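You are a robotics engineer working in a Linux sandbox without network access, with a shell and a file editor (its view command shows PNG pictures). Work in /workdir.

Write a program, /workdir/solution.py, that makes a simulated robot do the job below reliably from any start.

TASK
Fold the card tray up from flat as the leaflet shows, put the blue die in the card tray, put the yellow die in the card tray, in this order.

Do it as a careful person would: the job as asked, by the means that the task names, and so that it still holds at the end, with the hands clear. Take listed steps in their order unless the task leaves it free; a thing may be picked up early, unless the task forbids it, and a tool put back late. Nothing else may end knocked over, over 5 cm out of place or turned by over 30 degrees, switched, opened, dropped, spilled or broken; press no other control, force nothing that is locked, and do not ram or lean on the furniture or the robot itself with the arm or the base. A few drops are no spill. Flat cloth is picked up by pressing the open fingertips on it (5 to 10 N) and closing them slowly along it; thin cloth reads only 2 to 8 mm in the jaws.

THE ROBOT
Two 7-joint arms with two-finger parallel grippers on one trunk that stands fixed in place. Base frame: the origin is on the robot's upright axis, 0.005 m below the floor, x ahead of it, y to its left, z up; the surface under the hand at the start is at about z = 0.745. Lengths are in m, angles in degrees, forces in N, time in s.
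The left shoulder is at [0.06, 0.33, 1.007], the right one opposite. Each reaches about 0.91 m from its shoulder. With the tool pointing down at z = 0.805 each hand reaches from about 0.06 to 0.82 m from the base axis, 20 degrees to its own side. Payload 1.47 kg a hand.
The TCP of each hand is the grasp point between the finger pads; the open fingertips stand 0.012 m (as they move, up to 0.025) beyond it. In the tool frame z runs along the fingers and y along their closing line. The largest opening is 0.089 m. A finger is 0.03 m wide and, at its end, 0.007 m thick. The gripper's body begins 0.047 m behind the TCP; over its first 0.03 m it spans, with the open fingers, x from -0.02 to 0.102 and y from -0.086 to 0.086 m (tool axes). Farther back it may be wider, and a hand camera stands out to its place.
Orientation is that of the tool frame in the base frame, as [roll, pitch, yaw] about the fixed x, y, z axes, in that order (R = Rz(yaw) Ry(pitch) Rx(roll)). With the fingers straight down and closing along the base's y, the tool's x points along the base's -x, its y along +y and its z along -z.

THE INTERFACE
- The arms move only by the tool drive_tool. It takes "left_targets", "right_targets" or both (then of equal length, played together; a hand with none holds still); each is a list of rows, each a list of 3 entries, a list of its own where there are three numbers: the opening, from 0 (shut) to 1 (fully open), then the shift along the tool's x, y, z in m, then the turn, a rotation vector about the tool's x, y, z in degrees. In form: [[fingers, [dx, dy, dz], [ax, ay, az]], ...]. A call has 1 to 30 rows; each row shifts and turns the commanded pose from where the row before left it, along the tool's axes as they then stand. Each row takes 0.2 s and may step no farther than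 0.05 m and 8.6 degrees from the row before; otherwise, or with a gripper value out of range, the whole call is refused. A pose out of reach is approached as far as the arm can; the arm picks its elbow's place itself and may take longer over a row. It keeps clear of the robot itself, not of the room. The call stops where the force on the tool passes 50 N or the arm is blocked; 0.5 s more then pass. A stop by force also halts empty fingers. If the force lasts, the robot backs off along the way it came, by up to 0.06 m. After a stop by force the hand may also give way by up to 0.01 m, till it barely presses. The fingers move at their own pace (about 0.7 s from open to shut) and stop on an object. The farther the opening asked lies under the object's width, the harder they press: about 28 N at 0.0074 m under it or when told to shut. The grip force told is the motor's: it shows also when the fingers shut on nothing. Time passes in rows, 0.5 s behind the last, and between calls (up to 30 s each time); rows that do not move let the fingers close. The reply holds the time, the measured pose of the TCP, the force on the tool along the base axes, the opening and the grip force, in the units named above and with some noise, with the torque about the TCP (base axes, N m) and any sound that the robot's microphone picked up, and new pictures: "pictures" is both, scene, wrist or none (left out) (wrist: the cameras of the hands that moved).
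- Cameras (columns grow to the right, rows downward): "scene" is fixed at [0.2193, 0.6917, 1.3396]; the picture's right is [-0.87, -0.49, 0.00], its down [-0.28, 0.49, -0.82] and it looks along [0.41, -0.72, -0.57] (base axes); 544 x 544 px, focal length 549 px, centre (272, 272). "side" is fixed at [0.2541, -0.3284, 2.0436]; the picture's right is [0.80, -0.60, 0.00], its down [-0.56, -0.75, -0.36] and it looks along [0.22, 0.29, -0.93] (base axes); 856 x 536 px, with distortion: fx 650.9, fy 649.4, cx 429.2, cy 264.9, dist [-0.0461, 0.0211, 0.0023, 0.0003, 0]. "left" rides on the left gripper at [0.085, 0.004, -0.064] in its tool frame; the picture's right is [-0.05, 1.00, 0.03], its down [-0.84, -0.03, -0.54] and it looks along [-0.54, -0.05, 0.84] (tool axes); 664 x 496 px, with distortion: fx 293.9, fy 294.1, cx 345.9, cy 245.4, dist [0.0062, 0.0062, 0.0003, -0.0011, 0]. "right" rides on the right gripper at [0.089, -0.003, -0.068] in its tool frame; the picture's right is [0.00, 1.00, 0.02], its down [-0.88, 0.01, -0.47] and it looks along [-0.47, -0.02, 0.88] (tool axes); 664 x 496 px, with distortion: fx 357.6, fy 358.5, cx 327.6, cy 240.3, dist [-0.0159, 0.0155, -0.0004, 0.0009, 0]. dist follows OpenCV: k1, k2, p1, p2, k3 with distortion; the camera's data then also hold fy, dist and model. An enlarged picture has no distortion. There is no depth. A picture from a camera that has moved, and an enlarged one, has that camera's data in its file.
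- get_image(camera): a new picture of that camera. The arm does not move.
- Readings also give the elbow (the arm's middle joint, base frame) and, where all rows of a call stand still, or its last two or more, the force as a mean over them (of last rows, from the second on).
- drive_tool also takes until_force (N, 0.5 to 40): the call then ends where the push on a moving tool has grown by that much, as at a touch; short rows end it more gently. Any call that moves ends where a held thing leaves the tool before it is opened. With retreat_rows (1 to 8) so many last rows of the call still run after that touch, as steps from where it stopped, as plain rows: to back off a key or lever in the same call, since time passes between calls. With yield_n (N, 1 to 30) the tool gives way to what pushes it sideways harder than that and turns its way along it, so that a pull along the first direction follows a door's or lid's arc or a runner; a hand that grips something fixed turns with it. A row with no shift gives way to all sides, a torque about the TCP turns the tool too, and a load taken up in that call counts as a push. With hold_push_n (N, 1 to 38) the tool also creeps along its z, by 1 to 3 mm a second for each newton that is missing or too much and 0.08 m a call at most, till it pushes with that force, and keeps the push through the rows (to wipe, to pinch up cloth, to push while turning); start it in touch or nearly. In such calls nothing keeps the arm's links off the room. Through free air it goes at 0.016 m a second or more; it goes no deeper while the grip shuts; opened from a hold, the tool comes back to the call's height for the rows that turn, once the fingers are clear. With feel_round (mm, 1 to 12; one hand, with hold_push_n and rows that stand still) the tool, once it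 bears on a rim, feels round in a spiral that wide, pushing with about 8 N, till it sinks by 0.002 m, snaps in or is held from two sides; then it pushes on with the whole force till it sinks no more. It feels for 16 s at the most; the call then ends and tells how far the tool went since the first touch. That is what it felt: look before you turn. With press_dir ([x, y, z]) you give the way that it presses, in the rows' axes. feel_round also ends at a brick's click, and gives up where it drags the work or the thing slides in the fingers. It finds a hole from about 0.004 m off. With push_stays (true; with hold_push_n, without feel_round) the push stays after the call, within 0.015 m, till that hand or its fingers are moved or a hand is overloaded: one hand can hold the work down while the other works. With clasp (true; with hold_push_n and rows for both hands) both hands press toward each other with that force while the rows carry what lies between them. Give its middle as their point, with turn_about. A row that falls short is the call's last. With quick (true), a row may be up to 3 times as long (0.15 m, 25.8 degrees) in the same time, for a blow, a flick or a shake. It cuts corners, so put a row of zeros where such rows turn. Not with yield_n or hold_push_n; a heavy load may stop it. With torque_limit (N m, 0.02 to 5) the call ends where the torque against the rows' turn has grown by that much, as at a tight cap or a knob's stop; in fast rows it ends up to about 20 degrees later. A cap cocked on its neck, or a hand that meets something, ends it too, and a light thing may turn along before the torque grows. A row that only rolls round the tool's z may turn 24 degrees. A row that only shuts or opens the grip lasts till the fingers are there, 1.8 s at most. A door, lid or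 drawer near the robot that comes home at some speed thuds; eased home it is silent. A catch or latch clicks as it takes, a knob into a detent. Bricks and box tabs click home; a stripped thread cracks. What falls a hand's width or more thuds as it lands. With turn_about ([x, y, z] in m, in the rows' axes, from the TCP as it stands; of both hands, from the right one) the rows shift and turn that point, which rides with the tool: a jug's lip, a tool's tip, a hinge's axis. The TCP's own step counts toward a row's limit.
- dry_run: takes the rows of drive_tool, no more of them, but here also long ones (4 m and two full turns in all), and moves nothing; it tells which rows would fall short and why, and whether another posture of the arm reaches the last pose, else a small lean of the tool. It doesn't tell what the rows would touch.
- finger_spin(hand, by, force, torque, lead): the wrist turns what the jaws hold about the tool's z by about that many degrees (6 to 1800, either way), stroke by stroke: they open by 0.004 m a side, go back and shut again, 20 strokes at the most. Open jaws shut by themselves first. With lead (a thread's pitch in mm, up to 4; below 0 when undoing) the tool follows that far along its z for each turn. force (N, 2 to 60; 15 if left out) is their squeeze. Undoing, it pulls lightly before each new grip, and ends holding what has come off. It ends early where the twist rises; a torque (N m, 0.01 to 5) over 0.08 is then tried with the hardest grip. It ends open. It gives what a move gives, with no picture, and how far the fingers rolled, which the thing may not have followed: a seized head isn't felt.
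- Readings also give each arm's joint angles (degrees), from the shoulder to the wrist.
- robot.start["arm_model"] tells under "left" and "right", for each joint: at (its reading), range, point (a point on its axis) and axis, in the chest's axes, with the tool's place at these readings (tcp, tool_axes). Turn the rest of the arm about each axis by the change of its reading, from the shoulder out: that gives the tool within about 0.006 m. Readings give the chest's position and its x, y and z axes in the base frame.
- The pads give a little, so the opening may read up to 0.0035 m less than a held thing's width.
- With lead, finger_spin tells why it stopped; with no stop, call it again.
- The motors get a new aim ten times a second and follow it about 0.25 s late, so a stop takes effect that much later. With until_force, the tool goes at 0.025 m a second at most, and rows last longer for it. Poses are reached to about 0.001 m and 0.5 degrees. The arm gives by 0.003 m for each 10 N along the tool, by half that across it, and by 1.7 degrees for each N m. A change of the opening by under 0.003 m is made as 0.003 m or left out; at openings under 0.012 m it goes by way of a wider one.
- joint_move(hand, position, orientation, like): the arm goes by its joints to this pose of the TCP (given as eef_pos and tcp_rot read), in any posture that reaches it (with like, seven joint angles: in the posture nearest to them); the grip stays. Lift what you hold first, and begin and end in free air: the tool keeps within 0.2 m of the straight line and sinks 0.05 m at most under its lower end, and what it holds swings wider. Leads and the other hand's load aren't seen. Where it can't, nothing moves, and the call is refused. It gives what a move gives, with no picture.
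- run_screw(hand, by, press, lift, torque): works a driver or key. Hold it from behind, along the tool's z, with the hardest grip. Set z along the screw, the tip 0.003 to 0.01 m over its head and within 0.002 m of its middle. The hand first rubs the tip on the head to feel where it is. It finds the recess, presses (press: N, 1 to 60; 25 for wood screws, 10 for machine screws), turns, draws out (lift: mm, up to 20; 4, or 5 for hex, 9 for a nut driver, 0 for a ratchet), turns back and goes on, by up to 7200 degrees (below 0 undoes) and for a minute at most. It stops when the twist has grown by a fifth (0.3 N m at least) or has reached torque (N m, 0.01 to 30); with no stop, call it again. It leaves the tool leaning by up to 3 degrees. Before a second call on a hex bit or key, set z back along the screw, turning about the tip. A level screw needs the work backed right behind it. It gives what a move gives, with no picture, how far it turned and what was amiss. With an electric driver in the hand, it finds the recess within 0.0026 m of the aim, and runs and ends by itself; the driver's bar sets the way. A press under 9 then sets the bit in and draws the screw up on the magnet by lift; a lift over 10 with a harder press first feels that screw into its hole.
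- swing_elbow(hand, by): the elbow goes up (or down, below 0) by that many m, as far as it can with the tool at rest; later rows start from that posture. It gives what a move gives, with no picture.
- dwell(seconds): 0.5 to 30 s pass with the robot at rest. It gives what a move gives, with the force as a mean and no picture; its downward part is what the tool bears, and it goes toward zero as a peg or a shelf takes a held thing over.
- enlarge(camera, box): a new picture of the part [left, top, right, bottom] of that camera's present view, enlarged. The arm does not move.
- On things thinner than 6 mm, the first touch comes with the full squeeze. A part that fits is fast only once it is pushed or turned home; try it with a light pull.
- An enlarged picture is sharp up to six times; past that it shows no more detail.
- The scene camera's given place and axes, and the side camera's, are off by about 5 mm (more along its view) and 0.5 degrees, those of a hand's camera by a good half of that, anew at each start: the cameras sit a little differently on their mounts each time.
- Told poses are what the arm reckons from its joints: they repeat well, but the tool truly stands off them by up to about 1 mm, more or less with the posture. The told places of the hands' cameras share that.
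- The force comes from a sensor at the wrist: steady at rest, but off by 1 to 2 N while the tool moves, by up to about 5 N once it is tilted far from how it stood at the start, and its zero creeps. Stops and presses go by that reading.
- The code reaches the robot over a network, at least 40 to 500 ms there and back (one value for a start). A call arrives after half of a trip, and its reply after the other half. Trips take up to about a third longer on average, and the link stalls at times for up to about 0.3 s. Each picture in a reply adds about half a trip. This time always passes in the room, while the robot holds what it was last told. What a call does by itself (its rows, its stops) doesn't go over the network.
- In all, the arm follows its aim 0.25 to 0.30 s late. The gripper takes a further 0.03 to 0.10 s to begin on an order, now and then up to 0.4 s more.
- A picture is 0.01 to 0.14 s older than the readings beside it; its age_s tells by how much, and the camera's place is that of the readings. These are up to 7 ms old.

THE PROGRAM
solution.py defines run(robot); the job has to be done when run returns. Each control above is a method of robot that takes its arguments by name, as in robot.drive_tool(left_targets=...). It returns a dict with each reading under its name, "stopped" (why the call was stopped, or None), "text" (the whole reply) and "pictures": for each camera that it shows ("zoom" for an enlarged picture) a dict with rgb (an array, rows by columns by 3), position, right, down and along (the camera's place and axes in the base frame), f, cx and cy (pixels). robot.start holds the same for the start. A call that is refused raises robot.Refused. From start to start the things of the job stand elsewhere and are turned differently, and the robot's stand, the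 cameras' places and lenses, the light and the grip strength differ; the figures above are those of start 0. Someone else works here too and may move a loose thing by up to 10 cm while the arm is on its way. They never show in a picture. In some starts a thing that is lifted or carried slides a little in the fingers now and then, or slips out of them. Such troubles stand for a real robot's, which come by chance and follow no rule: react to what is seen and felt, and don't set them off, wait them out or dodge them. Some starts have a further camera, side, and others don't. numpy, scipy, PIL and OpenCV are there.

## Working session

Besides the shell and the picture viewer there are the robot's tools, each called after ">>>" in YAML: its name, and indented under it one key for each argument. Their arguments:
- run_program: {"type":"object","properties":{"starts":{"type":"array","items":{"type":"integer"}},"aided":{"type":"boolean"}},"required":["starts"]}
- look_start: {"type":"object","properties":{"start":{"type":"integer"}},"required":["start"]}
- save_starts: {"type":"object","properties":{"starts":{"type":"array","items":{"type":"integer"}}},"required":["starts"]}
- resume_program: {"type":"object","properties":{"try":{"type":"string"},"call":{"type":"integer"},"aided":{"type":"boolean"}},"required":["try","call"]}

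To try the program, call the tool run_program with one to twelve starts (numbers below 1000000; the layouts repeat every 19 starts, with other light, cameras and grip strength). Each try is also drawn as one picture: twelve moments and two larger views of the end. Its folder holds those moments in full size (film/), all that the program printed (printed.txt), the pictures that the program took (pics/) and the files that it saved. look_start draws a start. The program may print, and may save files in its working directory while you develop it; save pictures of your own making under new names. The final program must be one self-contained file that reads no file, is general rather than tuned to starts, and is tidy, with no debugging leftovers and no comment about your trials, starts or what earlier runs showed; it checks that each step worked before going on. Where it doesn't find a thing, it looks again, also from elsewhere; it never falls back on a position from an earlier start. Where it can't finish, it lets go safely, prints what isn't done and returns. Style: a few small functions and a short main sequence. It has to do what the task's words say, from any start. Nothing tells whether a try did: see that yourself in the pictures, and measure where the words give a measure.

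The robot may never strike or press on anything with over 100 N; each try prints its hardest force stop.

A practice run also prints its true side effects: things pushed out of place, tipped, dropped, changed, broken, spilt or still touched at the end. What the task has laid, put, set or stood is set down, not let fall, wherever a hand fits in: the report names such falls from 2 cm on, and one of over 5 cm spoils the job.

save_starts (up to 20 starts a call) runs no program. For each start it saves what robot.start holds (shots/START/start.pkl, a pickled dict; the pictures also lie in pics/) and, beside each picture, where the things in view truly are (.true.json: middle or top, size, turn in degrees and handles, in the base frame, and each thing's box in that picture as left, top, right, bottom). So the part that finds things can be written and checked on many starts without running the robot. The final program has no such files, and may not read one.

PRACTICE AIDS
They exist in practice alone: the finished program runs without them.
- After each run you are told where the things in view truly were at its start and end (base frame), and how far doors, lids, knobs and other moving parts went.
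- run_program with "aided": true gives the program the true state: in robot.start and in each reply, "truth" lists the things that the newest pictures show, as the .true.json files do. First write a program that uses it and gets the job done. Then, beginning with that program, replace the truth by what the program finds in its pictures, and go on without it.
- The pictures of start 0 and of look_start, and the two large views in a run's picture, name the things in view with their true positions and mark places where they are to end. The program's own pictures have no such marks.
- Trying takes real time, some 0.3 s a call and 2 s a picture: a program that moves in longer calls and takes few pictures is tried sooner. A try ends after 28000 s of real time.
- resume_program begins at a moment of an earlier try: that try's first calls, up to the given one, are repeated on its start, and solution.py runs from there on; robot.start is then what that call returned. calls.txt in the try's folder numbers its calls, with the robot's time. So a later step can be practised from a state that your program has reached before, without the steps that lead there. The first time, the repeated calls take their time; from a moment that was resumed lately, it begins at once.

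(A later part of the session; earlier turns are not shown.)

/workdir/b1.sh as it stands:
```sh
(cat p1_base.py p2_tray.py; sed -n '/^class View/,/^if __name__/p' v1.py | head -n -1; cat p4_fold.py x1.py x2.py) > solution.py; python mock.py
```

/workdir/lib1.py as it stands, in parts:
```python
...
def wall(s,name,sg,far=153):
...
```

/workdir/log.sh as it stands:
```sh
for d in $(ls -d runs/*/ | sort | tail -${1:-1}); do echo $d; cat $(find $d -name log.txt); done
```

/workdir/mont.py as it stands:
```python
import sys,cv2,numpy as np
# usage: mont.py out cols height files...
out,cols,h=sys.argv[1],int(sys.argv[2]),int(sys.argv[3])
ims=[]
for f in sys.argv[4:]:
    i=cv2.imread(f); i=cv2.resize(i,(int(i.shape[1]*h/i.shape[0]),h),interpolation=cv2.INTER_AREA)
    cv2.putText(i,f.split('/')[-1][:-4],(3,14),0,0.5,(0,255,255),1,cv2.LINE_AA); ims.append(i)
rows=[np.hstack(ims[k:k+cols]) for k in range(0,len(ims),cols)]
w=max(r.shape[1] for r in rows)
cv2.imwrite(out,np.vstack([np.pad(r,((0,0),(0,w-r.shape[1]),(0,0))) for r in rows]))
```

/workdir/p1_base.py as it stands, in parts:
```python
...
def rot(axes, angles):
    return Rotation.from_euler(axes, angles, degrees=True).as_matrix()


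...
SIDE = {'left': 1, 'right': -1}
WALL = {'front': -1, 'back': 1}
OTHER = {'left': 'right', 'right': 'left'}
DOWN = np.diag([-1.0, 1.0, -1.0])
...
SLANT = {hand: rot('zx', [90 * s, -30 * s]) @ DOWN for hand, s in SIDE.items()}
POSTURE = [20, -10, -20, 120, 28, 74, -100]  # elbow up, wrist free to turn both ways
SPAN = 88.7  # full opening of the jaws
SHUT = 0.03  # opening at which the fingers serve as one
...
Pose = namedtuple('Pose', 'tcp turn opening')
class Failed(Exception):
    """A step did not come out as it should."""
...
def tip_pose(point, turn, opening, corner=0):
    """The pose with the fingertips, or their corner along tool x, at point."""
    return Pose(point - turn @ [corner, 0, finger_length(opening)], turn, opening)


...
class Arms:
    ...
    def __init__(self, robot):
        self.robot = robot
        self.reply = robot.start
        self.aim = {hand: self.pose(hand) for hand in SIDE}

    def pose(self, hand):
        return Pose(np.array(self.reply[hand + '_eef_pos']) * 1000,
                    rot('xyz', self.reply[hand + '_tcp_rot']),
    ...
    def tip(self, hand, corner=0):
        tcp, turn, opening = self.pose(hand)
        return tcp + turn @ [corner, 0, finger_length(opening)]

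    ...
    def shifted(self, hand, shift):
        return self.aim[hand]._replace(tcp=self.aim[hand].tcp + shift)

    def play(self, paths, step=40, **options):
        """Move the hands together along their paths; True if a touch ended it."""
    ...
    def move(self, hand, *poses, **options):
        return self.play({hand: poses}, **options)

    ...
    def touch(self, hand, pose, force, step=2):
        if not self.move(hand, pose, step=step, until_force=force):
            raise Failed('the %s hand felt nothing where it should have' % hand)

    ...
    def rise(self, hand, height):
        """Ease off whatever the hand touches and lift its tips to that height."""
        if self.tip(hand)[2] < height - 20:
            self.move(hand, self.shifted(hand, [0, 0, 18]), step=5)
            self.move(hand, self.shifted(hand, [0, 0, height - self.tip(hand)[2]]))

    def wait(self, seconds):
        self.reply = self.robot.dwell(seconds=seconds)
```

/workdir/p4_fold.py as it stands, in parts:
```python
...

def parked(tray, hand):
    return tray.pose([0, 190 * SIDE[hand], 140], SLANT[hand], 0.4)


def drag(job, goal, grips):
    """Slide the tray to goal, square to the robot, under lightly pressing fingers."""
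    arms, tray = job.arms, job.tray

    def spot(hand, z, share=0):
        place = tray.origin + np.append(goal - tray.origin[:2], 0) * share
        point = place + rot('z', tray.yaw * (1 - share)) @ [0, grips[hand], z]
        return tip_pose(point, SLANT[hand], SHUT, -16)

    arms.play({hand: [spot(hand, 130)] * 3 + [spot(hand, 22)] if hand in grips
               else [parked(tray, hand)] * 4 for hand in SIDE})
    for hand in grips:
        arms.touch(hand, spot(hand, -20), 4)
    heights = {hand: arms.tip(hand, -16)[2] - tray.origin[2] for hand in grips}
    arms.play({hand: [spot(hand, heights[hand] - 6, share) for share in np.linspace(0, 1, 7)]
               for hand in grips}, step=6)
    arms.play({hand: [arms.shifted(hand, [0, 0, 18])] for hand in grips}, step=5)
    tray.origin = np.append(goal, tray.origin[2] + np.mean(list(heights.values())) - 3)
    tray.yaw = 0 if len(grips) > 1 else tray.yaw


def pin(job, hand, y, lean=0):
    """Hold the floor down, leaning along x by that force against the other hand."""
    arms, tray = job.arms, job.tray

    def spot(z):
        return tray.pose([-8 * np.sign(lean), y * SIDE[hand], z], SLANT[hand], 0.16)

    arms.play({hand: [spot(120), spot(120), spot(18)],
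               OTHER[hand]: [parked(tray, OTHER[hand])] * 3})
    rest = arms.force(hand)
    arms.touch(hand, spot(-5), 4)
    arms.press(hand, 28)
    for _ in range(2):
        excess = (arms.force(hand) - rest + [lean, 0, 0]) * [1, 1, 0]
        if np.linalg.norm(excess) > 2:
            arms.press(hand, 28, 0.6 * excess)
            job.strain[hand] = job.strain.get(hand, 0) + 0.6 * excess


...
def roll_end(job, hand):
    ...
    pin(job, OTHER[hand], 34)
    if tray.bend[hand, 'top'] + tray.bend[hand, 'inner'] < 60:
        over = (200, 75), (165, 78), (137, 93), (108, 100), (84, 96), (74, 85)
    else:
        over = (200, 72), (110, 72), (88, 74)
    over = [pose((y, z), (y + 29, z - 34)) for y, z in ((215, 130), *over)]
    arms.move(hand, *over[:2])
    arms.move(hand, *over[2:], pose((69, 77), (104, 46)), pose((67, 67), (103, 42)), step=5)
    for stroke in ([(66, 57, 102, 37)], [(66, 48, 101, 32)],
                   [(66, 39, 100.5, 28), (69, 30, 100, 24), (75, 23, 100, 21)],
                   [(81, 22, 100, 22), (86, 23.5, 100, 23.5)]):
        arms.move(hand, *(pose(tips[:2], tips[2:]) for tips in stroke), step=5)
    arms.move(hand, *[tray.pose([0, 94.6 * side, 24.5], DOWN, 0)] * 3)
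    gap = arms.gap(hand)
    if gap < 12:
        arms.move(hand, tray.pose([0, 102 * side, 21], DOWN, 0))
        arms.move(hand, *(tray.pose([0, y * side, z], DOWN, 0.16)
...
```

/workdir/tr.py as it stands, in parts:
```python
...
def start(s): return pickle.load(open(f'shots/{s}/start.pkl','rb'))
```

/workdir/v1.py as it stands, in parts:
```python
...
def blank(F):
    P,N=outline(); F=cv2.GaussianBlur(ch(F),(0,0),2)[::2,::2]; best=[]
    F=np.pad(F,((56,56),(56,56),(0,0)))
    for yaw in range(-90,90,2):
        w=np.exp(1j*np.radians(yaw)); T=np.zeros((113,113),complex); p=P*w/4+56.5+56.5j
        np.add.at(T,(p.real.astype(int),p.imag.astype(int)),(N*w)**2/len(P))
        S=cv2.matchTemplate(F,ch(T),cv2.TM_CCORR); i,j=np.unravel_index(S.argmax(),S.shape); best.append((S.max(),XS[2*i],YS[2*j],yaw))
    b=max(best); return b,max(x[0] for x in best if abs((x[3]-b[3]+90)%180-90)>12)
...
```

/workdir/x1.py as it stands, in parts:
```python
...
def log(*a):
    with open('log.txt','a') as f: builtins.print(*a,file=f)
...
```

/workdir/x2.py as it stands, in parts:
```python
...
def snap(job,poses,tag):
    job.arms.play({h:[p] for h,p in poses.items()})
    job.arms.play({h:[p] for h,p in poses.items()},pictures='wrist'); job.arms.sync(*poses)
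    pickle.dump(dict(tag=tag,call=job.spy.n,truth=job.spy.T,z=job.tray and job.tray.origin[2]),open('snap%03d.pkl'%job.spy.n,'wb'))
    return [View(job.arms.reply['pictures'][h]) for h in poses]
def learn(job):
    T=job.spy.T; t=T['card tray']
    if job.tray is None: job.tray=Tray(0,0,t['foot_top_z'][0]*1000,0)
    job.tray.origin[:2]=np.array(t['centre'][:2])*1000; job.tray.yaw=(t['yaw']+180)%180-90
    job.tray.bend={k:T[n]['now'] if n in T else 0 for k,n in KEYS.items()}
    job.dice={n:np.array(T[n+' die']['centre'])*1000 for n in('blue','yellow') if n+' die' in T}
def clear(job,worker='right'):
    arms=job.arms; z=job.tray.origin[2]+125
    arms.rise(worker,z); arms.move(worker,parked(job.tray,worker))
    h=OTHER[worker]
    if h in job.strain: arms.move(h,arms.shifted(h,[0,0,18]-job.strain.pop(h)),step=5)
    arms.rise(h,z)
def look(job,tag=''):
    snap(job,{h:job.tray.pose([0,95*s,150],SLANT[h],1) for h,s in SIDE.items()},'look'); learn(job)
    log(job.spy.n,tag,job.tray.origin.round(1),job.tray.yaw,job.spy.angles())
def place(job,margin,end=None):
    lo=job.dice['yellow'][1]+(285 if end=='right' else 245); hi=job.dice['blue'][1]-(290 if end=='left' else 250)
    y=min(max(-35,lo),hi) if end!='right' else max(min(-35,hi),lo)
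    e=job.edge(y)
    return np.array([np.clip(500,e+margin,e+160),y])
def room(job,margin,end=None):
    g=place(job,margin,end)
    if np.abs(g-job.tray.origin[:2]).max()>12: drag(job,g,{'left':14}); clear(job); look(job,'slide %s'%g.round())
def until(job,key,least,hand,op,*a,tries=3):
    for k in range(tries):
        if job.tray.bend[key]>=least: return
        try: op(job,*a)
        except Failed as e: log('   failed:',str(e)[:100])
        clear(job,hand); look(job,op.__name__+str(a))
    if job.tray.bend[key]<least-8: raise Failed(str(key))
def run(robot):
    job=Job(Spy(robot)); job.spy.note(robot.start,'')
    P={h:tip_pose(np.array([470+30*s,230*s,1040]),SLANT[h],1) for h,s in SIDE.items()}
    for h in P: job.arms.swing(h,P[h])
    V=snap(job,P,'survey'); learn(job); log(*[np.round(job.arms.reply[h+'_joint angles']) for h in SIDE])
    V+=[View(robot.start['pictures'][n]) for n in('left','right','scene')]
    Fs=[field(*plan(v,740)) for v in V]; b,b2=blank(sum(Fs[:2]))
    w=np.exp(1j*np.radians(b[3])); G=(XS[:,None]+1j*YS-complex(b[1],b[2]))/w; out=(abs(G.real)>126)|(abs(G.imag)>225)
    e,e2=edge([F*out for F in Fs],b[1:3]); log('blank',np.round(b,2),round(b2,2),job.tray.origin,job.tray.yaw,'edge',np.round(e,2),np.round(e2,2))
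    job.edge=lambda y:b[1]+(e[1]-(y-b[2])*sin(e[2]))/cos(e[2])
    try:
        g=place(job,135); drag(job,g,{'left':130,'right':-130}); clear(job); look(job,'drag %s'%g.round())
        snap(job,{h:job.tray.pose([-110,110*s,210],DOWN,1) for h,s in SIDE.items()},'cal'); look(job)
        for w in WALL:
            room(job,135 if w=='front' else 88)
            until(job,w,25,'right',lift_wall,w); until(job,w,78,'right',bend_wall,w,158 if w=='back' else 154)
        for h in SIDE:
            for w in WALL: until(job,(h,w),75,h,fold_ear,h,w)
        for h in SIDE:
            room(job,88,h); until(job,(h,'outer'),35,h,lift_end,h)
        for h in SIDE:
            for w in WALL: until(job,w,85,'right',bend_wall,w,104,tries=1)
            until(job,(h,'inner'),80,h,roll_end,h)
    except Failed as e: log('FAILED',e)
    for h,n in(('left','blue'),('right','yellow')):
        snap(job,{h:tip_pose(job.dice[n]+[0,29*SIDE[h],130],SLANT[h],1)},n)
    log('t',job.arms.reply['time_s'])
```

```bash
cd /workdir
d=runs/032_start16; ls $d/*.pkl | sed 's/.*snap//' | tr '\n' ' '; ls $d/pics/*left.png | sed 's/.*pics.//' | tr '\n' ' '; set -- $(ls $d/pics/*left.png); python mont.py /tmp/a.png 2 496 ${9} ${13} ${21} runs/033_start16/pics/$(ls runs/033_start16/pics | grep left.png | tail -1)
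```

```text
004.pkl 017.pkl 019.pkl 021.pkl 031.pkl 056.pkl 073.pkl 083.pkl 106.pkl 122.pkl 142.pkl 162.pkl 171.pkl 190.pkl 199.pkl 218.pkl 228.pkl 255.pkl 265.pkl 293.pkl 302.pkl 317.pkl 340.pkl 349.pkl 370.pkl 372.pkl 374.pkl 000_left.png 005_left.png 022_left.png 025_left.png 027_left.png 040_left.png 073_left.png 095_left.png 106_left.png 133_left.png 153_left.png 175_left.png 198_left.png 207_left.png 228_left.png 238_left.png 259_left.png 269_left.png 298_left.png 309_left.png 338_left.png 348_left.png 364_left.png 388_left.png 398_left.png 420_left.png 422_left.png 
```

View /tmp/a.png

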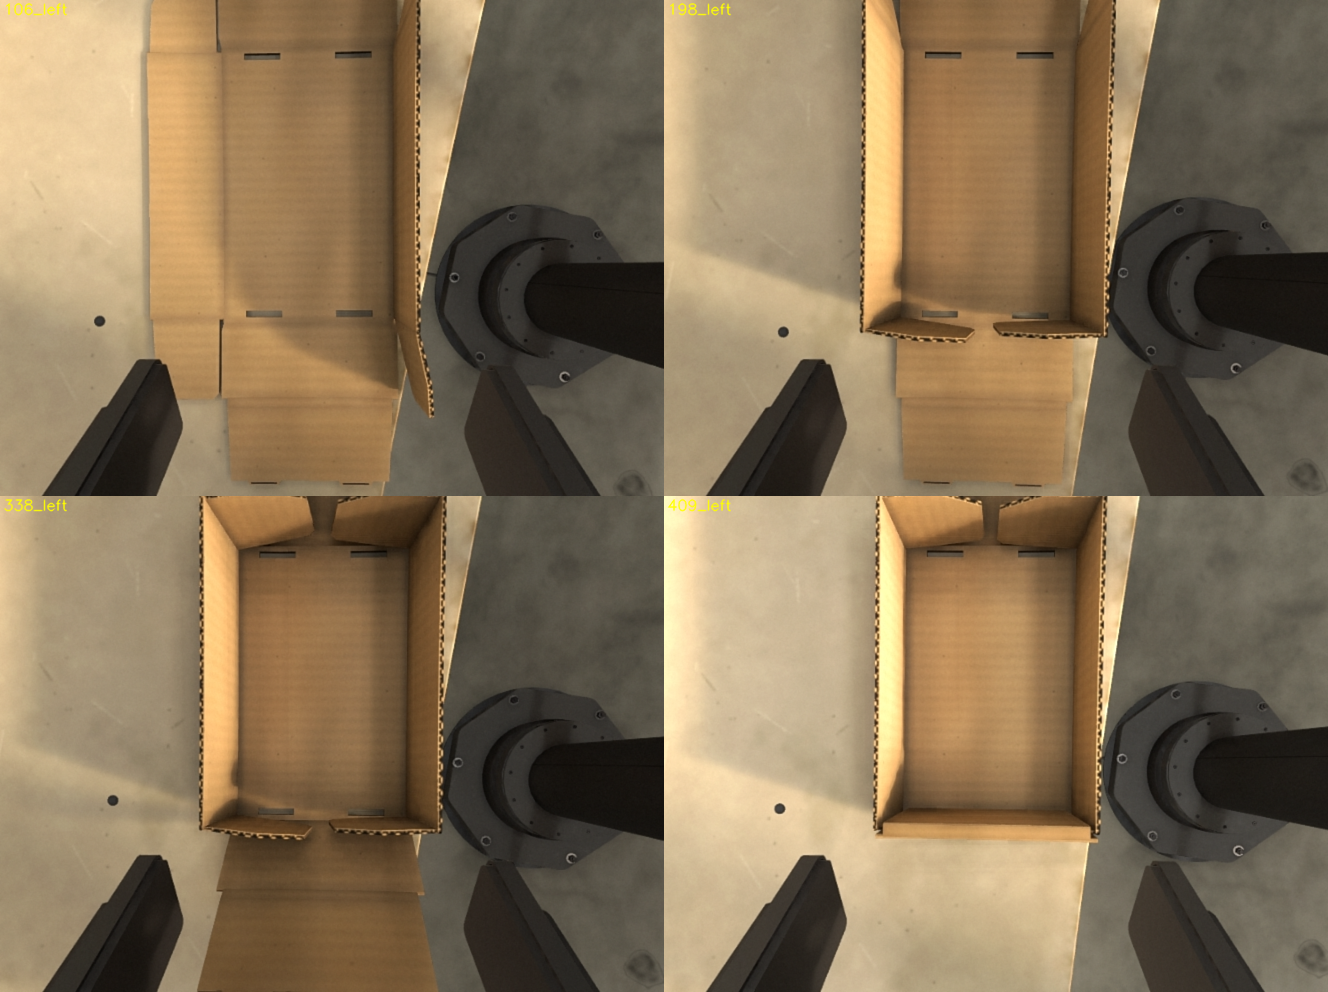

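```bash
cd /workdir && grep -h -m2 'heard' runs/033*/text.txt; python - <<'E'
s=open('p1_base.py').read()
s=s.replace('''        self.aim = {hand: self.pose(hand) for hand in SIDE}
''','''        self.aim = {hand: self.pose(hand) for hand in SIDE}
        self.lens = {hand: (robot.start['pictures'][hand]['position'] * 1000 - tcp) @ turn
                     for hand, (tcp, turn, _) in self.aim.items()}
''')
s=s.replace('''    def wait(self''','''    def viewpoint(self, hand, point, turn=None):
        """The pose that puts a hand's camera at point."""
        turn = SLANT[hand] if turn is None else turn
        return Pose(point - turn @ self.lens[hand], turn, 1)

    def wait(self''')
open('p1_base.py','w').write(s)

s=open('p4_fold.py').read()
a=s.index('def parked'); b=s.index('def pin(')
s=s[:a]+'''def parked(tray, hand):
    return tip_pose(tray.origin + [0, 190 * SIDE[hand], 140], SLANT[hand], 0.4)


def feel_table(job):
    """Find the table's height by touching the blank."""
    arms, tray = job.arms, job.tray
    high, low, deep = (tip_pose(tray.origin + [0, 30, z], SLANT['left'], SHUT, -16)
                       for z in (130, 25, -20))
    arms.play({'left': [high, low], 'right': [parked(tray, 'right')] * 2})
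    arms.touch('left', deep, 4)
    tray.origin[2] = arms.tip('left', -16)[2] - 3


def drag_blank(job, goal):
    """Drag the flat blank to goal, square to the robot, by fingertips set in two slots."""
    arms, tray = job.arms, job.tray
    slot = np.array([32.4 * np.sign(tray.yaw or 1), 91.6, 0])

    def spot(hand, z, share=0):
        point = tray.origin + (goal - tray.origin) * share + [0, 0, z]
        point += rot('z', tray.yaw * (1 - share)) @ slot * SIDE[hand]
        return tip_pose(point, rot('z', tray.yaw * (1 - share)) @ SLANT[hand], 0, -16)

    arms.play({hand: [spot(hand, 130), spot(hand, 12)] for hand in SIDE})
    arms.play({hand: [spot(hand, -5, share) for share in (0, *np.linspace(0, 1, 7))]
               for hand in SIDE}, step=6)
    arms.play({hand: [spot(hand, 20, 1)] for hand in SIDE}, step=5)
    tray.origin, tray.yaw = goal, 0


def slide_tray(job, goal):
    """Slide the tray to goal, square to the robot, by its raised front wall."""
    arms, tray = job.arms, job.tray

    def grip(z, opening):
        return tray.pose([-63, 0, z], SLANT['left'], opening)

    arms.play({'left': [grip(130, 0.35), grip(32, 0.35)], 'right': [parked(tray, 'right')] * 2})
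    arms.move('left', grip(32, 0))
    tray.origin, tray.yaw = goal, 0
    arms.play({'left': [grip(32, 0)], 'right': [parked(tray, 'right')]}, step=6)
    arms.move('left', grip(32, 0.35))


'''+s[b:]
a=s.index("    for stroke in ([(66, 57")
s=s[:a]+'''    for tips in ((66, 57, 102, 37), (66, 48, 101, 32), (66, 39, 100.5, 28), (69, 30, 100, 24),
                 (70, 20, 100, 17), (70, 10, 100, 10), (72, 14, 102, 14), (77, 16, 102, 16),
                 (82, 18, 102, 18), (86, 20, 102, 20)):
        arms.move(hand, pose(tips[:2], tips[2:]), step=4)
    arms.move(hand, *[tray.pose([0, 95 * side, 22], DOWN, 0)] * 3)
    if arms.gap(hand) > 12:  # the tabs stub on the floor: rock them free
        for lean in 12, 0:
            arms.move(hand, tray.pose([0, 95 * side, 24], rot('x', -lean * side) @ DOWN, 0))
    gap = arms.gap(hand)
    if gap < 12:
        arms.move(hand, tray.pose([0, 102 * side, 21], DOWN, 0))
        for y, z in (107, 20), (108, 9), (95, 14):
            arms.move(hand, tray.pose([0, y * side, z], DOWN, 0.16), step=4)
    arms.move(hand, *[tray.pose([0, 95 * side, 20], DOWN, min(1, (gap + 22) / SPAN))] * 3)
    arms.rise(hand, tray.origin[2] + 110)
    if gap > 12:
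        raise Failed('the inner wall did not come down')
    arms.move(hand, *(tray.pose([0, 95 * side, z]) for z in (110, 110, 64)))
    arms.touch(hand, tray.pose([0, 95 * side, 48]), 3)
    arms.move(hand, arms.shifted(hand, [0, 0, -13]), step=2)


# ------------------------------------------------------------------ dice

def carry_die(job, hand, die, width, place, yaw):
    """Pick a die up and set it down on the tray's floor with the hand at that yaw."""
    arms, tray = job.arms, job.tray

    def over(point, z, yaw, gap):
        point = np.append(point[:2], tray.origin[2] + z)
        pose = tip_pose(point, rot('z', yaw) @ DOWN, width / SPAN)
        return pose._replace(opening=min(1, (width + gap) / SPAN))

    def check_grip():
        if abs(arms.gap(hand) - width) > 9:
            raise Failed('the die is not in the jaws')

    across, place, yaw = 90 * SIDE[hand], tray.point([*place, 0]), tray.yaw + yaw
    arms.move(hand, over(die, 110, across, 30), over(die, 32, across, 30))
    if arms.move(hand, over(die, 3, across, 30), step=5, until_force=8):
        raise Failed('a finger landed on something')
    arms.move(hand, over(die, 3, across, -18))
    check_grip()
    arms.move(hand, over(die, 80, across, -18), step=15)
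    check_grip()
    arms.move(hand, over(place, 80, yaw, -18), over(place, 26, yaw, -18), step=20)
    check_grip()
    arms.touch(hand, over(place, -2, yaw, -18), 4)
    arms.move(hand, arms.aim[hand]._replace(opening=(arms.gap(hand) + 10) / SPAN))


'''
open('p4_fold.py','w').write(s)

s=open('x2.py').read()
s=s.replace("{h:job.tray.pose([0,95*s,150],SLANT[h],1) for h,s in SIDE.items()}","{h:job.arms.viewpoint(h,job.tray.origin+[0,85*s,300]) for h,s in SIDE.items()}")
s=s.replace("e+160),y])","e+160),y,job.tray.origin[2]])")
s=s.replace("if np.abs(g-job.tray.origin[:2]).max()>12: drag(job,g,{'left':14}); clear(job); look(job,'slide %s'%g.round())","if np.abs(g-job.tray.origin).max()>12: G=g.round(); slide_tray(job,g); clear(job); look(job,'slide %s'%G)")
s=s.replace("truth=job.spy.T,","truth=job.spy.T,pics={h:{k:v for k,v in job.arms.reply['pictures'][h].items() if k!='rgb'} for h in poses},")
a=s.index("        g=place(job,135); drag"); b=s.index("            until(job,w,25")
s=s[:a]+'''        feel_table(job); clear(job); look(job,'felt')
        snap(job,{h:job.arms.viewpoint(h,job.tray.origin+[-170,115*s,300],DOWN) for h,s in SIDE.items()},'cal'); look(job)
        for k in range(3):
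            g=place(job,135); G=g.round()
            if np.abs(g-job.tray.origin).max()<10 and abs(job.tray.yaw)<4: break
            drag_blank(job,g); clear(job); look(job,'drag %s'%G)
        for w in WALL:
            if w=='back': room(job,88)
'''+s[b:]
a=s.index("    except Failed as e: log('FAILED'")
s=s[:a]+'''        for h,n,pl,yaw in(('left','blue',(0,22),0),('right','yellow',(0,-55),-90)):
            job.arms.move(OTHER[h],parked(job.tray,OTHER[h]))
            snap(job,{h:job.arms.viewpoint(h,job.dice[n]+[0,0,230])},n); learn(job)
            try: carry_die(job,h,job.dice[n],job.spy.T[n+' die']['size'][0]*1000,pl,yaw)
            except Failed as e: log('   failed',e)
            clear(job,h); look(job,n); log(job.dice[n]-job.tray.origin)
    except Failed as e: log('FAILED',e); clear(job)
    log('t',job.arms.reply['time_s'])
'''
open('x2.py','w').write(s)
E
sh b1.sh; tail -5 /tmp/mock/log.txt
```

```text
heard: click, click
ok 408
[ 78. 254.  36.]
   failed a finger landed on something
422 yellow [494.  32. 713.] 2.0 0 0 | 0 0 0 0 | 0 0 0 | 0 0 0
[  57. -389.   34.]
t 0.0
```

>>> run_program:
  starts: [13,8,14,2]
  aided: true

```text
start 13: the program ran to its end; ended at 641 s after 280 calls; force stops 0; side effects: none; picture: runs/034_start13/film.png
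truly, at the start (base frame, m): card tray middle [0.387, 0.001, 0.734], turned -46.0 degrees; blue die middle [0.354, 0.245, 0.746], turned -77.0 degrees; card tray inside top [0.39, 0.004, 0.736], turned -46.0 degrees; yellow die middle [0.4, -0.372, 0.745], turned -51.0 degrees; card tray right front ear middle [0.409, -0.147, 0.734], turned to 0.0 degrees (shut 90.0, open 0.0); card tray left back ear middle [0.366, 0.149, 0.734], turned to 0.0 degrees (shut 90.0, open 0.0); card tray right wall top middle [0.494, -0.111, 0.734], turned to 0.0 degrees (shut 90.0, open 0.0); card tray right inner wall middle [0.515, -0.132, 0.734], turned to 0.0 degrees (shut 90.0, open 0.0); card tray right outer wall middle [0.474, -0.089, 0.734], turned to 0.0 degrees (shut 90.0, open 0.0); card tray back wall middle [0.451, 0.062, 0.734], turned to 0.0 degrees (shut 90.0, open 0.0); card tray left outer wall middle [0.301, 0.091, 0.734], turned to 0.0 degrees (shut 90.0, open 0.0); card tray left wall top middle [0.28, 0.113, 0.734], turned to 0.0 degrees (shut 90.0, open 0.0); card tray front wall middle [0.324, -0.06, 0.734], turned to 0.0 degrees (shut 90.0, open 0.0); card tray left inner wall middle [0.26, 0.134, 0.734], turned to 0.0 degrees (shut 90.0, open 0.0); card tray right back ear middle [0.534, -0.027, 0.734], turned to 0.0 degrees (shut 90.0, open 0.0); card tray leaflet middle [0.703, 0.03, 0.866], turned -69.0 degrees
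truly, at the end (base frame, m): card tray middle [0.398, -0.034, 0.734], turned -88.0 degrees; blue die middle [0.354, 0.245, 0.746], turned -77.0 degrees; card tray inside top [0.402, -0.034, 0.736], turned -88.0 degrees; yellow die middle [0.4, -0.372, 0.745], turned -51.0 degrees; card tray left inner wall middle [0.392, 0.125, 0.776], turned to 2.6 degrees (shut 90.0, open 0.0); card tray right inner wall middle [0.406, -0.218, 0.734], turned to -0.0 degrees (shut 90.0, open 0.0); card tray right wall top middle [0.404, -0.189, 0.734], turned to -0.0 degrees (shut 90.0, open 0.0); card tray right front ear middle [0.365, -0.132, 0.763], turned to 85.6 degrees (shut 90.0, open 0.0); card tray left back ear middle [0.432, 0.066, 0.762], turned to 82.6 degrees (shut 90.0, open 0.0); card tray left front ear middle [0.357, 0.062, 0.763], turned to 85.0 degrees (shut 90.0, open 0.0); card tray right back ear middle [0.439, -0.129, 0.762], turned to 87.0 degrees (shut 90.0, open 0.0); card tray right outer wall middle [0.403, -0.159, 0.734], turned to 0.0 degrees (shut 90.0, open 0.0); card tray left wall top middle [0.392, 0.117, 0.748], turned to 60.4 degrees (shut 90.0, open 0.0); card tray left outer wall middle [0.394, 0.09, 0.74], turned to 11.1 degrees (shut 90.0, open 0.0); card tray back wall middle [0.463, -0.032, 0.761], turned to 84.0 degrees (shut 90.0, open 0.0); card tray front wall middle [0.334, -0.037, 0.761], turned to 83.0 degrees (shut 90.0, open 0.0)
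truly, parts that move: card tray right front ear turns from 90 (shut) to 0 (open) degrees: 0 at the start, -27.9 to 147.4 on the way, 85.6 at the end; card tray left back ear turns from 90 (shut) to 0 (open) degrees: 0 at the start, -27.9 to 141.9 on the way, 82.6 at the end; card tray right wall top turns from 90 (shut) to 0 (open) degrees: 0 at the start, 0 to 0 on the way, -0 at the end; card tray right inner wall turns from 90 (shut) to 0 (open) degrees: 0 at the start, 0 to 0 on the way, -0 at the end; card tray right outer wall turns from 90 (shut) to 0 (open) degrees: 0 at the start, 0 to 0.1 on the way, 0 at the end; card tray back wall turns from 90 (shut) to 0 (open) degrees: 0 at the start, 0 to 146.7 on the way, 84 at the end; card tray left outer wall turns from 90 (shut) to 0 (open) degrees: 0 at the start, 0 to 34.2 on the way, 11.1 at the end; card tray left wall top turns from 90 (shut) to 0 (open) degrees: 0 at the start, 0 to 103.7 on the way, 60.4 at the end

start 8: the program ran to its end; ended at 164 s after 88 calls; force stops 0; side effects: none; picture: runs/034_start8/film.png
truly, at the start (base frame, m): card tray middle [0.474, 0.059, 0.735], turned 66.0 degrees; blue die middle [0.424, 0.283, 0.745], turned 107.0 degrees; card tray inside top [0.47, 0.061, 0.737], turned 66.0 degrees; yellow die middle [0.482, -0.273, 0.746], turned 165.0 degrees; card tray left inner wall middle [0.399, -0.109, 0.735], turned to 0.0 degrees (shut 90.0, open 0.0); card tray left wall top middle [0.411, -0.082, 0.735], turned to 0.0 degrees (shut 90.0, open 0.0); card tray left front ear middle [0.504, -0.087, 0.735], turned to 0.0 degrees (shut 90.0, open 0.0); card tray left outer wall middle [0.423, -0.055, 0.735], turned to 0.0 degrees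 (shut 90.0, open 0.0); card tray right back ear middle [0.444, 0.206, 0.735], turned to 0.0 degrees (shut 90.0, open 0.0); card tray left back ear middle [0.345, -0.017, 0.735], turned to 0.0 degrees (shut 90.0, open 0.0); card tray back wall middle [0.393, 0.095, 0.735], turned to 0.0 degrees (shut 90.0, open 0.0); card tray right outer wall middle [0.525, 0.174, 0.735], turned to 0.0 degrees (shut 90.0, open 0.0); card tray right wall top middle [0.537, 0.201, 0.735], turned to 0.0 degrees (shut 90.0, open 0.0); card tray right inner wall middle [0.549, 0.228, 0.735], turned to 0.0 degrees (shut 90.0, open 0.0); card tray front wall middle [0.555, 0.023, 0.735], turned to 0.0 degrees (shut 90.0, open 0.0); card tray right front ear middle [0.603, 0.136, 0.735], turned to 0.0 degrees (shut 90.0, open 0.0)
truly, at the end (base frame, m): card tray middle [0.327, -0.026, 0.735], turned 88.0 degrees; blue die middle [0.424, 0.283, 0.745], turned 107.0 degrees; card tray inside top [0.323, -0.025, 0.737], turned 88.0 degrees; yellow die middle [0.482, -0.273, 0.746], turned 165.0 degrees; card tray left inner wall middle [0.322, -0.21, 0.735], turned to -0.0 degrees (shut 90.0, open 0.0); card tray left wall top middle [0.323, -0.18, 0.735], turned to -0.0 degrees (shut 90.0, open 0.0); card tray left outer wall middle [0.324, -0.151, 0.735], turned to 0.1 degrees (shut 90.0, open 0.0); card tray right outer wall middle [0.331, 0.099, 0.735], turned to 0.0 degrees (shut 90.0, open 0.0); card tray right wall top middle [0.331, 0.129, 0.735], turned to -0.0 degrees (shut 90.0, open 0.0); card tray left front ear middle [0.41, -0.15, 0.735], turned to 0.0 degrees (shut 90.0, open 0.0); card tray right inner wall middle [0.332, 0.159, 0.735], turned to -0.0 degrees (shut 90.0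, open 0.0); card tray left back ear middle [0.237, -0.145, 0.735], turned to 0.0 degrees (shut 90.0, open 0.0); card tray right back ear middle [0.244, 0.099, 0.735], turned to 0.0 degrees (shut 90.0, open 0.0); card tray right front ear middle [0.417, 0.094, 0.735], turned to 0.0 degrees (shut 90.0, open 0.0); card tray back wall middle [0.239, -0.023, 0.735], turned to 0.0 degrees (shut 90.0, open 0.0); card tray front wall middle [0.415, -0.028, 0.735], turned to 0.0 degrees (shut 90.0, open 0.0)
truly, parts that move: card tray left inner wall turns from 90 (shut) to 0 (open) degrees: 0 at the start, 0 to 0 on the way, -0 at the end; card tray left wall top turns from 90 (shut) to 0 (open) degrees: 0 at the start, 0 to 0 on the way, -0 at the end; card tray left front ear turns from 90 (shut) to 0 (open) degrees: 0 at the start, 0 to 0 on the way, 0 at the end; card tray left outer wall turns from 90 (shut) to 0 (open) degrees: 0 at the start, 0 to 0.2 on the way, 0.1 at the end; card tray right back ear turns from 90 (shut) to 0 (open) degrees: 0 at the start, 0 to 0 on the way, 0 at the end; card tray left back ear turns from 90 (shut) to 0 (open) degrees: 0 at the start, 0 to 0 on the way, 0 at the end; card tray back wall turns from 90 (shut) to 0 (open) degrees: 0 at the start, 0 to 0 on the way, 0 at the end; card tray right outer wall turns from 90 (shut) to 0 (open) degrees: 0 at the start, 0 to 0 on the way, 0 at the end

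start 14: the program ran to its end; ended at 767 s after 391 calls; force stops 0; side effects: none; picture: runs/034_start14/film.png
truly, at the start (base frame, m): card tray middle [0.648, 0.002, 0.745], turned -88.0 degrees; blue die middle [0.6, 0.364, 0.756], turned 179.0 degrees; card tray inside top [0.652, 0.002, 0.747], turned -88.0 degrees; yellow die middle [0.634, -0.266, 0.755], turned 178.0 degrees; card tray right front ear middle [0.564, -0.122, 0.745], turned to 0.0 degrees (shut 90.0, open 0.0); card tray front wall middle [0.559, 0.0, 0.745], turned to 0.0 degrees (shut 90.0, open 0.0); card tray right outer wall middle [0.651, -0.123, 0.745], turned to 0.0 degrees (shut 90.0, open 0.0); card tray right wall top middle [0.652, -0.152, 0.745], turned to 0.0 degrees (shut 90.0, open 0.0); card tray right inner wall middle [0.653, -0.182, 0.745], turned to 0.0 degrees (shut 90.0, open 0.0); card tray left front ear middle [0.557, 0.122, 0.745], turned to 0.0 degrees (shut 90.0, open 0.0); card tray right back ear middle [0.738, -0.117, 0.745], turned to 0.0 degrees (shut 90.0, open 0.0); card tray back wall middle [0.736, 0.005, 0.745], turned to 0.0 degrees (shut 90.0, open 0.0)
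truly, at the end (base frame, m): card tray middle [0.566, 0.013, 0.745], turned -93.0 degrees; blue die middle [0.566, 0.035, 0.759], turned 86.0 degrees; card tray inside top [0.57, 0.013, 0.747], turned -93.0 degrees; yellow die middle [0.565, -0.042, 0.758], turned 175.0 degrees; card tray left wall top middle [0.57, 0.108, 0.799], turned to 81.0 degrees (shut 90.0, open 0.0); card tray right wall top middle [0.562, -0.082, 0.799], turned to 84.2 degrees (shut 90.0, open 0.0); card tray left inner wall middle [0.57, 0.104, 0.773], turned to 98.1 degrees (shut 90.0, open 0.0); card tray left outer wall middle [0.57, 0.111, 0.772], turned to 89.5 degrees (shut 90.0, open 0.0); card tray right outer wall middle [0.562, -0.086, 0.772], turned to 89.5 degrees (shut 90.0, open 0.0); card tray left front ear middle [0.536, 0.109, 0.771], turned to 89.5 degrees (shut 90.0, open 0.0); card tray right inner wall middle [0.562, -0.078, 0.773], turned to 95.0 degrees (shut 90.0, open 0.0); card tray right back ear middle [0.597, -0.084, 0.771], turned to 89.5 degrees (shut 90.0, open 0.0); card tray left back ear middle [0.605, 0.106, 0.771], turned to 89.5 degrees (shut 90.0, open 0.0); card tray right front ear middle [0.527, -0.081, 0.771], turned to 89.5 degrees (shut 90.0, open 0.0); card tray front wall middle [0.504, 0.016, 0.772], turned to 89.4 degrees (shut 90.0, open 0.0); card tray back wall middle [0.628, 0.01, 0.772], turned to 89.4 degrees (shut 90.0, open 0.0)
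truly, parts that move: card tray right front ear turns from 90 (shut) to 0 (open) degrees: 0 at the start, -27.9 to 151.3 on the way, 89.5 at the end; card tray front wall turns from 90 (shut) to 0 (open) degrees: 0 at the start, 0 to 146.5 on the way, 89.4 at the end; card tray right outer wall turns from 90 (shut) to 0 (open) degrees: 0 at the start, 0 to 90.6 on the way, 89.5 at the end; card tray right wall top turns from 90 (shut) to 0 (open) degrees: 0 at the start, 0 to 99.8 on the way, 84.2 at the end; card tray right inner wall turns from 90 (shut) to 0 (open) degrees: 0 at the start, 0 to 108 on the way, 95 at the end; card tray left front ear turns from 90 (shut) to 0 (open) degrees: 0 at the start, -27.9 to 149.6 on the way, 89.5 at the end; card tray right back ear turns from 90 (shut) to 0 (open) degrees: 0 at the start, -27.9 to 144.6 on the way, 89.5 at the end; card tray back wall turns from 90 (shut) to 0 (open) degrees: 0 at the start, 0 to 146.6 on the way, 89.4 at the end

start 2: the program ran to its end; ended at 794 s after 408 calls; force stops 1, the hardest at 50 N; side effects: none; picture: runs/034_start2/film.png
truly, at the start (base frame, m): card tray middle [0.43, -0.056, 0.736], turned -79.0 degrees; blue die middle [0.403, 0.184, 0.746], turned -61.0 degrees; card tray inside top [0.434, -0.056, 0.738], turned -79.0 degrees; yellow die middle [0.468, -0.42, 0.746], turned -54.0 degrees; card tray left back ear middle [0.492, 0.08, 0.736], turned to 0.0 degrees (shut 90.0, open 0.0); card tray left outer wall middle [0.406, 0.066, 0.736], turned to 0.0 degrees (shut 90.0, open 0.0); card tray left wall top middle [0.401, 0.096, 0.736], turned to 0.0 degrees (shut 90.0, open 0.0); card tray right inner wall middle [0.466, -0.237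, 0.736], turned to 0.0 degrees (shut 90.0, open 0.0); card tray left inner wall middle [0.395, 0.124, 0.736], turned to 0.0 degrees (shut 90.0, open 0.0); card tray right wall top middle [0.46, -0.208, 0.736], turned to 0.0 degrees (shut 90.0, open 0.0); card tray back wall middle [0.517, -0.039, 0.736], turned to 0.0 degrees (shut 90.0, open 0.0); card tray right outer wall middle [0.454, -0.179, 0.736], turned to 0.0 degrees (shut 90.0, open 0.0); card tray right front ear middle [0.369, -0.193, 0.736], turned to 0.0 degrees (shut 90.0, open 0.0); card tray left front ear middle [0.322, 0.047, 0.736], turned to 0.0 degrees (shut 90.0, open 0.0); card tray right back ear middle [0.539, -0.16, 0.736], turned to 0.0 degrees (shut 90.0, open 0.0); card tray front wall middle [0.344, -0.073, 0.736], turned to 0.0 degrees (shut 90.0, open 0.0)
truly, at the end (base frame, m): card tray middle [0.39, -0.066, 0.736], turned -91.0 degrees; blue die middle [0.39, -0.044, 0.749], turned -151.0 degrees; card tray inside top [0.394, -0.066, 0.738], turned -91.0 degrees; yellow die middle [0.439, -0.296, 0.746], turned -46.0 degrees; card tray right wall top middle [0.389, -0.161, 0.789], turned to 91.3 degrees (shut 90.0, open 0.0); card tray left wall top middle [0.391, 0.029, 0.79], turned to 86.3 degrees (shut 90.0, open 0.0); card tray right outer wall middle [0.389, -0.164, 0.763], turned to 89.5 degrees (shut 90.0, open 0.0); card tray left outer wall middle [0.391, 0.033, 0.763], turned to 89.5 degrees (shut 90.0, open 0.0); card tray left inner wall middle [0.391, 0.026, 0.764], turned to 92.9 degrees (shut 90.0, open 0.0); card tray right inner wall middle [0.389, -0.157, 0.763], turned to 87.9 degrees (shut 90.0, open 0.0); card tray left front ear middle [0.356, 0.03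, 0.762], turned to 89.5 degrees (shut 90.0, open 0.0); card tray right back ear middle [0.423, -0.161, 0.762], turned to 89.5 degrees (shut 90.0, open 0.0); card tray right front ear middle [0.354, -0.16, 0.762], turned to 89.5 degrees (shut 90.0, open 0.0); card tray left back ear middle [0.426, 0.029, 0.762], turned to 89.5 degrees (shut 90.0, open 0.0); card tray back wall middle [0.452, -0.067, 0.763], turned to 89.4 degrees (shut 90.0, open 0.0); card tray front wall middle [0.328, -0.065, 0.763], turned to 89.4 degrees (shut 90.0, open 0.0)
truly, parts that move: card tray left back ear turns from 90 (shut) to 0 (open) degrees: 0 at the start, -32.1 to 144.6 on the way, 89.5 at the end; card tray left outer wall turns from 90 (shut) to 0 (open) degrees: 0 at the start, 0 to 90.6 on the way, 89.5 at the end; card tray left wall top turns from 90 (shut) to 0 (open) degrees: 0 at the start, 0 to 99.4 on the way, 86.3 at the end; card tray right inner wall turns from 90 (shut) to 0 (open) degrees: 0 at the start, 0 to 108 on the way, 87.9 at the end; card tray left inner wall turns from 90 (shut) to 0 (open) degrees: 0 at the start, 0 to 108.7 on the way, 92.9 at the end; card tray right wall top turns from 90 (shut) to 0 (open) degrees: 0 at the start, 0 to 98.8 on the way, 91.3 at the end; card tray back wall turns from 90 (shut) to 0 (open) degrees: 0 at the start, 0 to 147.7 on the way, 89.4 at the end; card tray right outer wall turns from 90 (shut) to 0 (open) degrees: 0 at the start, 0 to 90.6 on the way, 89.5 at the end
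```

```bash
cd /workdir; sh log.sh 4 | sed "s/-0 /0 /g; s/[][()',]//g; s/  */ /g; s/\. / /g; s/ 7[34][0-9]\.[0-9] / /" | cut -c1-110
```

```text
runs/034_start13/
 24 -8 -25 116 28 74 -99 12 -19 -12 127 27 74 -98.
blank 0.89 388 0 44 0.32 387 1 733 44.0 edge 0.14 -162 6 0.1 -232 -0.5
11 felt 387 1 44.0 0 0 | 0 0 0 0 | 0 0 0 | 0 0 -0
15 387 1 44.0 0 0 | 0 0 0 0 | 0 0 0 | 0 0 -0
25 drag 389 -35 733 391 -32 9.0 0 0 | 0 0 0 0 | 0 0 0 | 0 0 -0
35 drag 389 -35 733 390 -35 3.0 0 0 | 0 0 0 0 | 0 0 0 | 0 0 -0
60 lift_wallfront 391 -35 4.0 43 0 | 0 0 0 0 | 0 0 0 | 0 0 -0
77 bend_wallfront 154 395 -34 4.0 87 0 | -13 0 -13 0 | 0 0 0 | 0 0 -0
101 lift_wallback 392 -35 2.0 87 41 | -13 0 -13 0 | 0 0 0 | 0 0 -0
116 bend_wallback 158 392 -35 2.0 87 87 | -13 -13 -13 -13 | 0 0 0 | 0 0 -0
136 fold_earleft front 392 -35 2.0 84 87 | 85 -13 -13 -13 | 0 0 0 | 0 0 -0
158 fold_earleft back 396 -34 2.0 84 81 | 85 83 -13 -13 | 0 0 0 | 0 0 -0
177 fold_earright front 396 -34 2.0 83 81 | 85 83 86 -13 | 0 0 0 | 0 0 -0
196 fold_earright back 396 -33 2.0 83 84 | 85 83 86 87 | 0 0 0 | 0 0 -0
222 lift_endleft 396 -34 2.0 83 84 | 85 83 86 87 | 16 55 3 | 0 0 -0
251 lift_endleft 398 -34 2.0 83 84 | 85 83 86 87 | 11 59 3 | 0 0 -0
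279 lift_endleft 398 -34 2.0 83 84 | 85 83 86 87 | 11 60 3 | 0 0 -0
FAILED left outer
t 640.7
runs/034_start14/
 20 -8 -22 116 29 74 -100 12 -19 -13 126 27 74 -99.
blank 0.77 652 0 2 0.21 648 2 744 2.0 edge 0.57 -176 2 0.13 -256 -10 
11 felt 648 2 2.0 0 0 | 0 0 0 0 | 0 0 0 | 0 0 -0
15 648 2 2.0 0 0 | 0 0 0 0 | 0 0 0 | 0 0 -0
25 drag 612 -21 744 618 -19 0.0 0 0 | 0 0 0 0 | 0 0 0 | 0 0 -0
51 lift_wallfront 623 -19 1.0 41 0 | 0 0 0 0 | 0 0 0 | 0 0 -0
68 bend_wallfront 154 624 -19 1.0 87 0 | -13 0 -13 0 | 0 0 0 | 0 0 -0
77 slide 565 -21 744 563 -22 0.0 87 0 | -13 0 -13 0 | 0 0 0 | 0 0 0
101 lift_wallback 561 -23 -2.0 87 43 | -13 0 -13 0 | 0 0 0 | 0 0 0
119 bend_wallback 158 565 -26 -2.0 87 87 | -13 -13 -13 -13 | 0 0 0 | 0 0 -0
139 fold_earleft front 566 -26 -2.0 78 87 | 86 -13 -13 -13 | 0 0 0 | 0 0 -0
159 fold_earleft back 566 -27 -2.0 78 82 | 86 85 -13 -13 | 0 0 0 | 0 0 -0
180 fold_earright front 571 -30 -2.0 76 82 | 86 85 88 -13 | 0 0 0 | 0 0 -0
200 fold_earright back 572 -30 -2.0 76 84 | 86 85 88 84 | 0 0 0 | 0 0 -0
228 lift_endleft 573 -30 -2.0 76 84 | 86 85 88 84 | 48 8 1 | 0 0 -0
237 slide 563 19 744 562 19 0.0 87 84 | 86 85 88 84 | 48 8 1 | 0 0 0
264 lift_endright 563 19 0.0 87 83 | 86 85 88 84 | 48 8 1 | 48 3 1
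280 bend_wallback 104 561 18 -2.0 87 87 | 86 85 88 84 | 48 8 1 | 47 3 1
319 roll_endleft 562 19 -2.0 88 88 | 90 90 88 84 | 90 81 98 | 47 3 1
361 roll_endright 566 13 -3.0 89 89 | 90 90 90 90 | 90 81 98 | 90 84 95
376 blue 566 13 -3.0 89 89 | 90 90 90 90 | 90 81 98 | 90 84 95
 0 22 15.38155823
391 yellow 566 13 -3.0 89 89 | 90 90 90 90 | 90 81 98 | 90 84 95
 -1 -55 14.38155823
t 766.8
runs/034_start2/
 22 -8 -23 115 28 74 -99 12 -19 -13 127 27 74 -98.
blank 0.83 436 -56 12 0.38 430 -56 735 11.0 edge 0.18 -204 5.5 0.16 -266 0 
11 felt 430 -56 11.0 0 0 | 0 0 0 0 | 0 0 0 | 0 0 -0
15 430 -56 11.0 0 0 | 0 0 0 0 | 0 0 0 | 0 0 -0
25 drag 392 -66 735 399 -64 0.0 0 0 | 0 0 0 0 | 0 0 0 | 0 0 -0
50 lift_wallfront 402 -65 2.0 42 0 | 0 0 0 0 | 0 0 0 | 0 0 -0
69 bend_wallfront 154 403 -66 2.0 88 0 | -15 0 -15 0 | 0 0 0 | 0 0 -0
93 lift_wallback 401 -67 0.0 88 43 | -15 0 -15 0 | 0 0 0 | 0 0 -0
109 bend_wallback 158 401 -66 0.0 88 88 | -15 -15 -15 -15 | 0 0 0 | 0 0 -0
129 fold_earleft front 401 -66 0.0 84 88 | 87 -15 -15 -15 | 0 0 0 | 0 0 -0
149 fold_earleft back 401 -66 0.0 84 81 | 87 84 -15 -15 | 0 0 0 | 0 0 -0
169 fold_earright front 401 -66 0.0 85 81 | 87 84 84 -15 | 0 0 0 | 0 0 -0
189 fold_earright back 402 -66 0.0 85 81 | 87 84 84 87 | 0 0 0 | 0 0 -0
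198 slide 396 -106 735 395 -105 0.0 88 81 | 87 84 84 87 | 0 0 0 | 0 0 -0
224 lift_endleft 394 -105 0.0 88 81 | 87 84 84 87 | 48 5 1 | 0 0 -0
233 slide 392 -66 735 390 -67 0.0 88 81 | 87 84 84 86 | 48 5 1 | 0 0 -0
259 lift_endright 390 -67 0.0 86 81 | 87 84 84 87 | 48 5 1 | 48 8 1
274 bend_wallback 104 388 -67 -1.0 86 88 | 87 85 84 87 | 48 5 1 | 48 8 1
 failed: stopped in row 1 right hand: the force on the tool passed its limit at 50 N the readings are from
303 roll_endleft 391 -66 -1.0 86 87 | 87 84 84 86 | 52 58 33 | 48 8 1
341 roll_endleft 390 -65 -1.0 88 88 | 90 90 85 86 | 89 86 93 | 48 8 1
379 roll_endright 390 -66 -1.0 89 89 | 90 90 90 90 | 90 86 93 | 90 91 88
394 blue 390 -66 -1.0 89 89 | 90 90 90 90 | 90 86 93 | 90 91 88
 0 22 14.29886408
 failed the die is not in the jaws
408 yellow 390 -66 -1.0 89 89 | 90 90 90 90 | 90 86 93 | 90 91 88
 49 -230 11.29886408
t 793.8
runs/034_start8/
 24 -8 -24 116 28 74 -100 14 -20 -14 127 26 74 -98.
blank 0.75 472 56 -24 0.37 474 59 734 -24.0 edge 0.22 -310 0 0.19 -198 5.5 
11 felt 474 59 -24.0 0 0 | 0 0 0 0 | 0 0 0 | 0 0 -0
15 474 59 -24.0 0 0 | 0 0 0 0 | 0 0 0 | 0 0 -0
26 drag 322 -28 733 343 -22 -8.0 0 0 | 0 0 0 0 | 0 0 0 | 0 0 0
36 drag 322 -28 733 328 -26 -2.0 0 0 | 0 0 0 0 | 0 0 0 | 0 0 0
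 failed: the right hand felt nothing where it should have
53 lift_wallfront 328 -26 -2.0 0 0 | 0 0 0 0 | 0 0 0 | 0 0 -0
 failed: the right hand felt nothing where it should have
70 lift_wallfront 327 -25 -2.0 0 0 | 0 0 0 0 | 0 0 0 | 0 0 -0
 failed: the right hand felt nothing where it should have
87 lift_wallfront 327 -26 -2.0 0 0 | 0 0 0 0 | 0 0 0 | 0 0 -0
FAILED front
t 164.3
```

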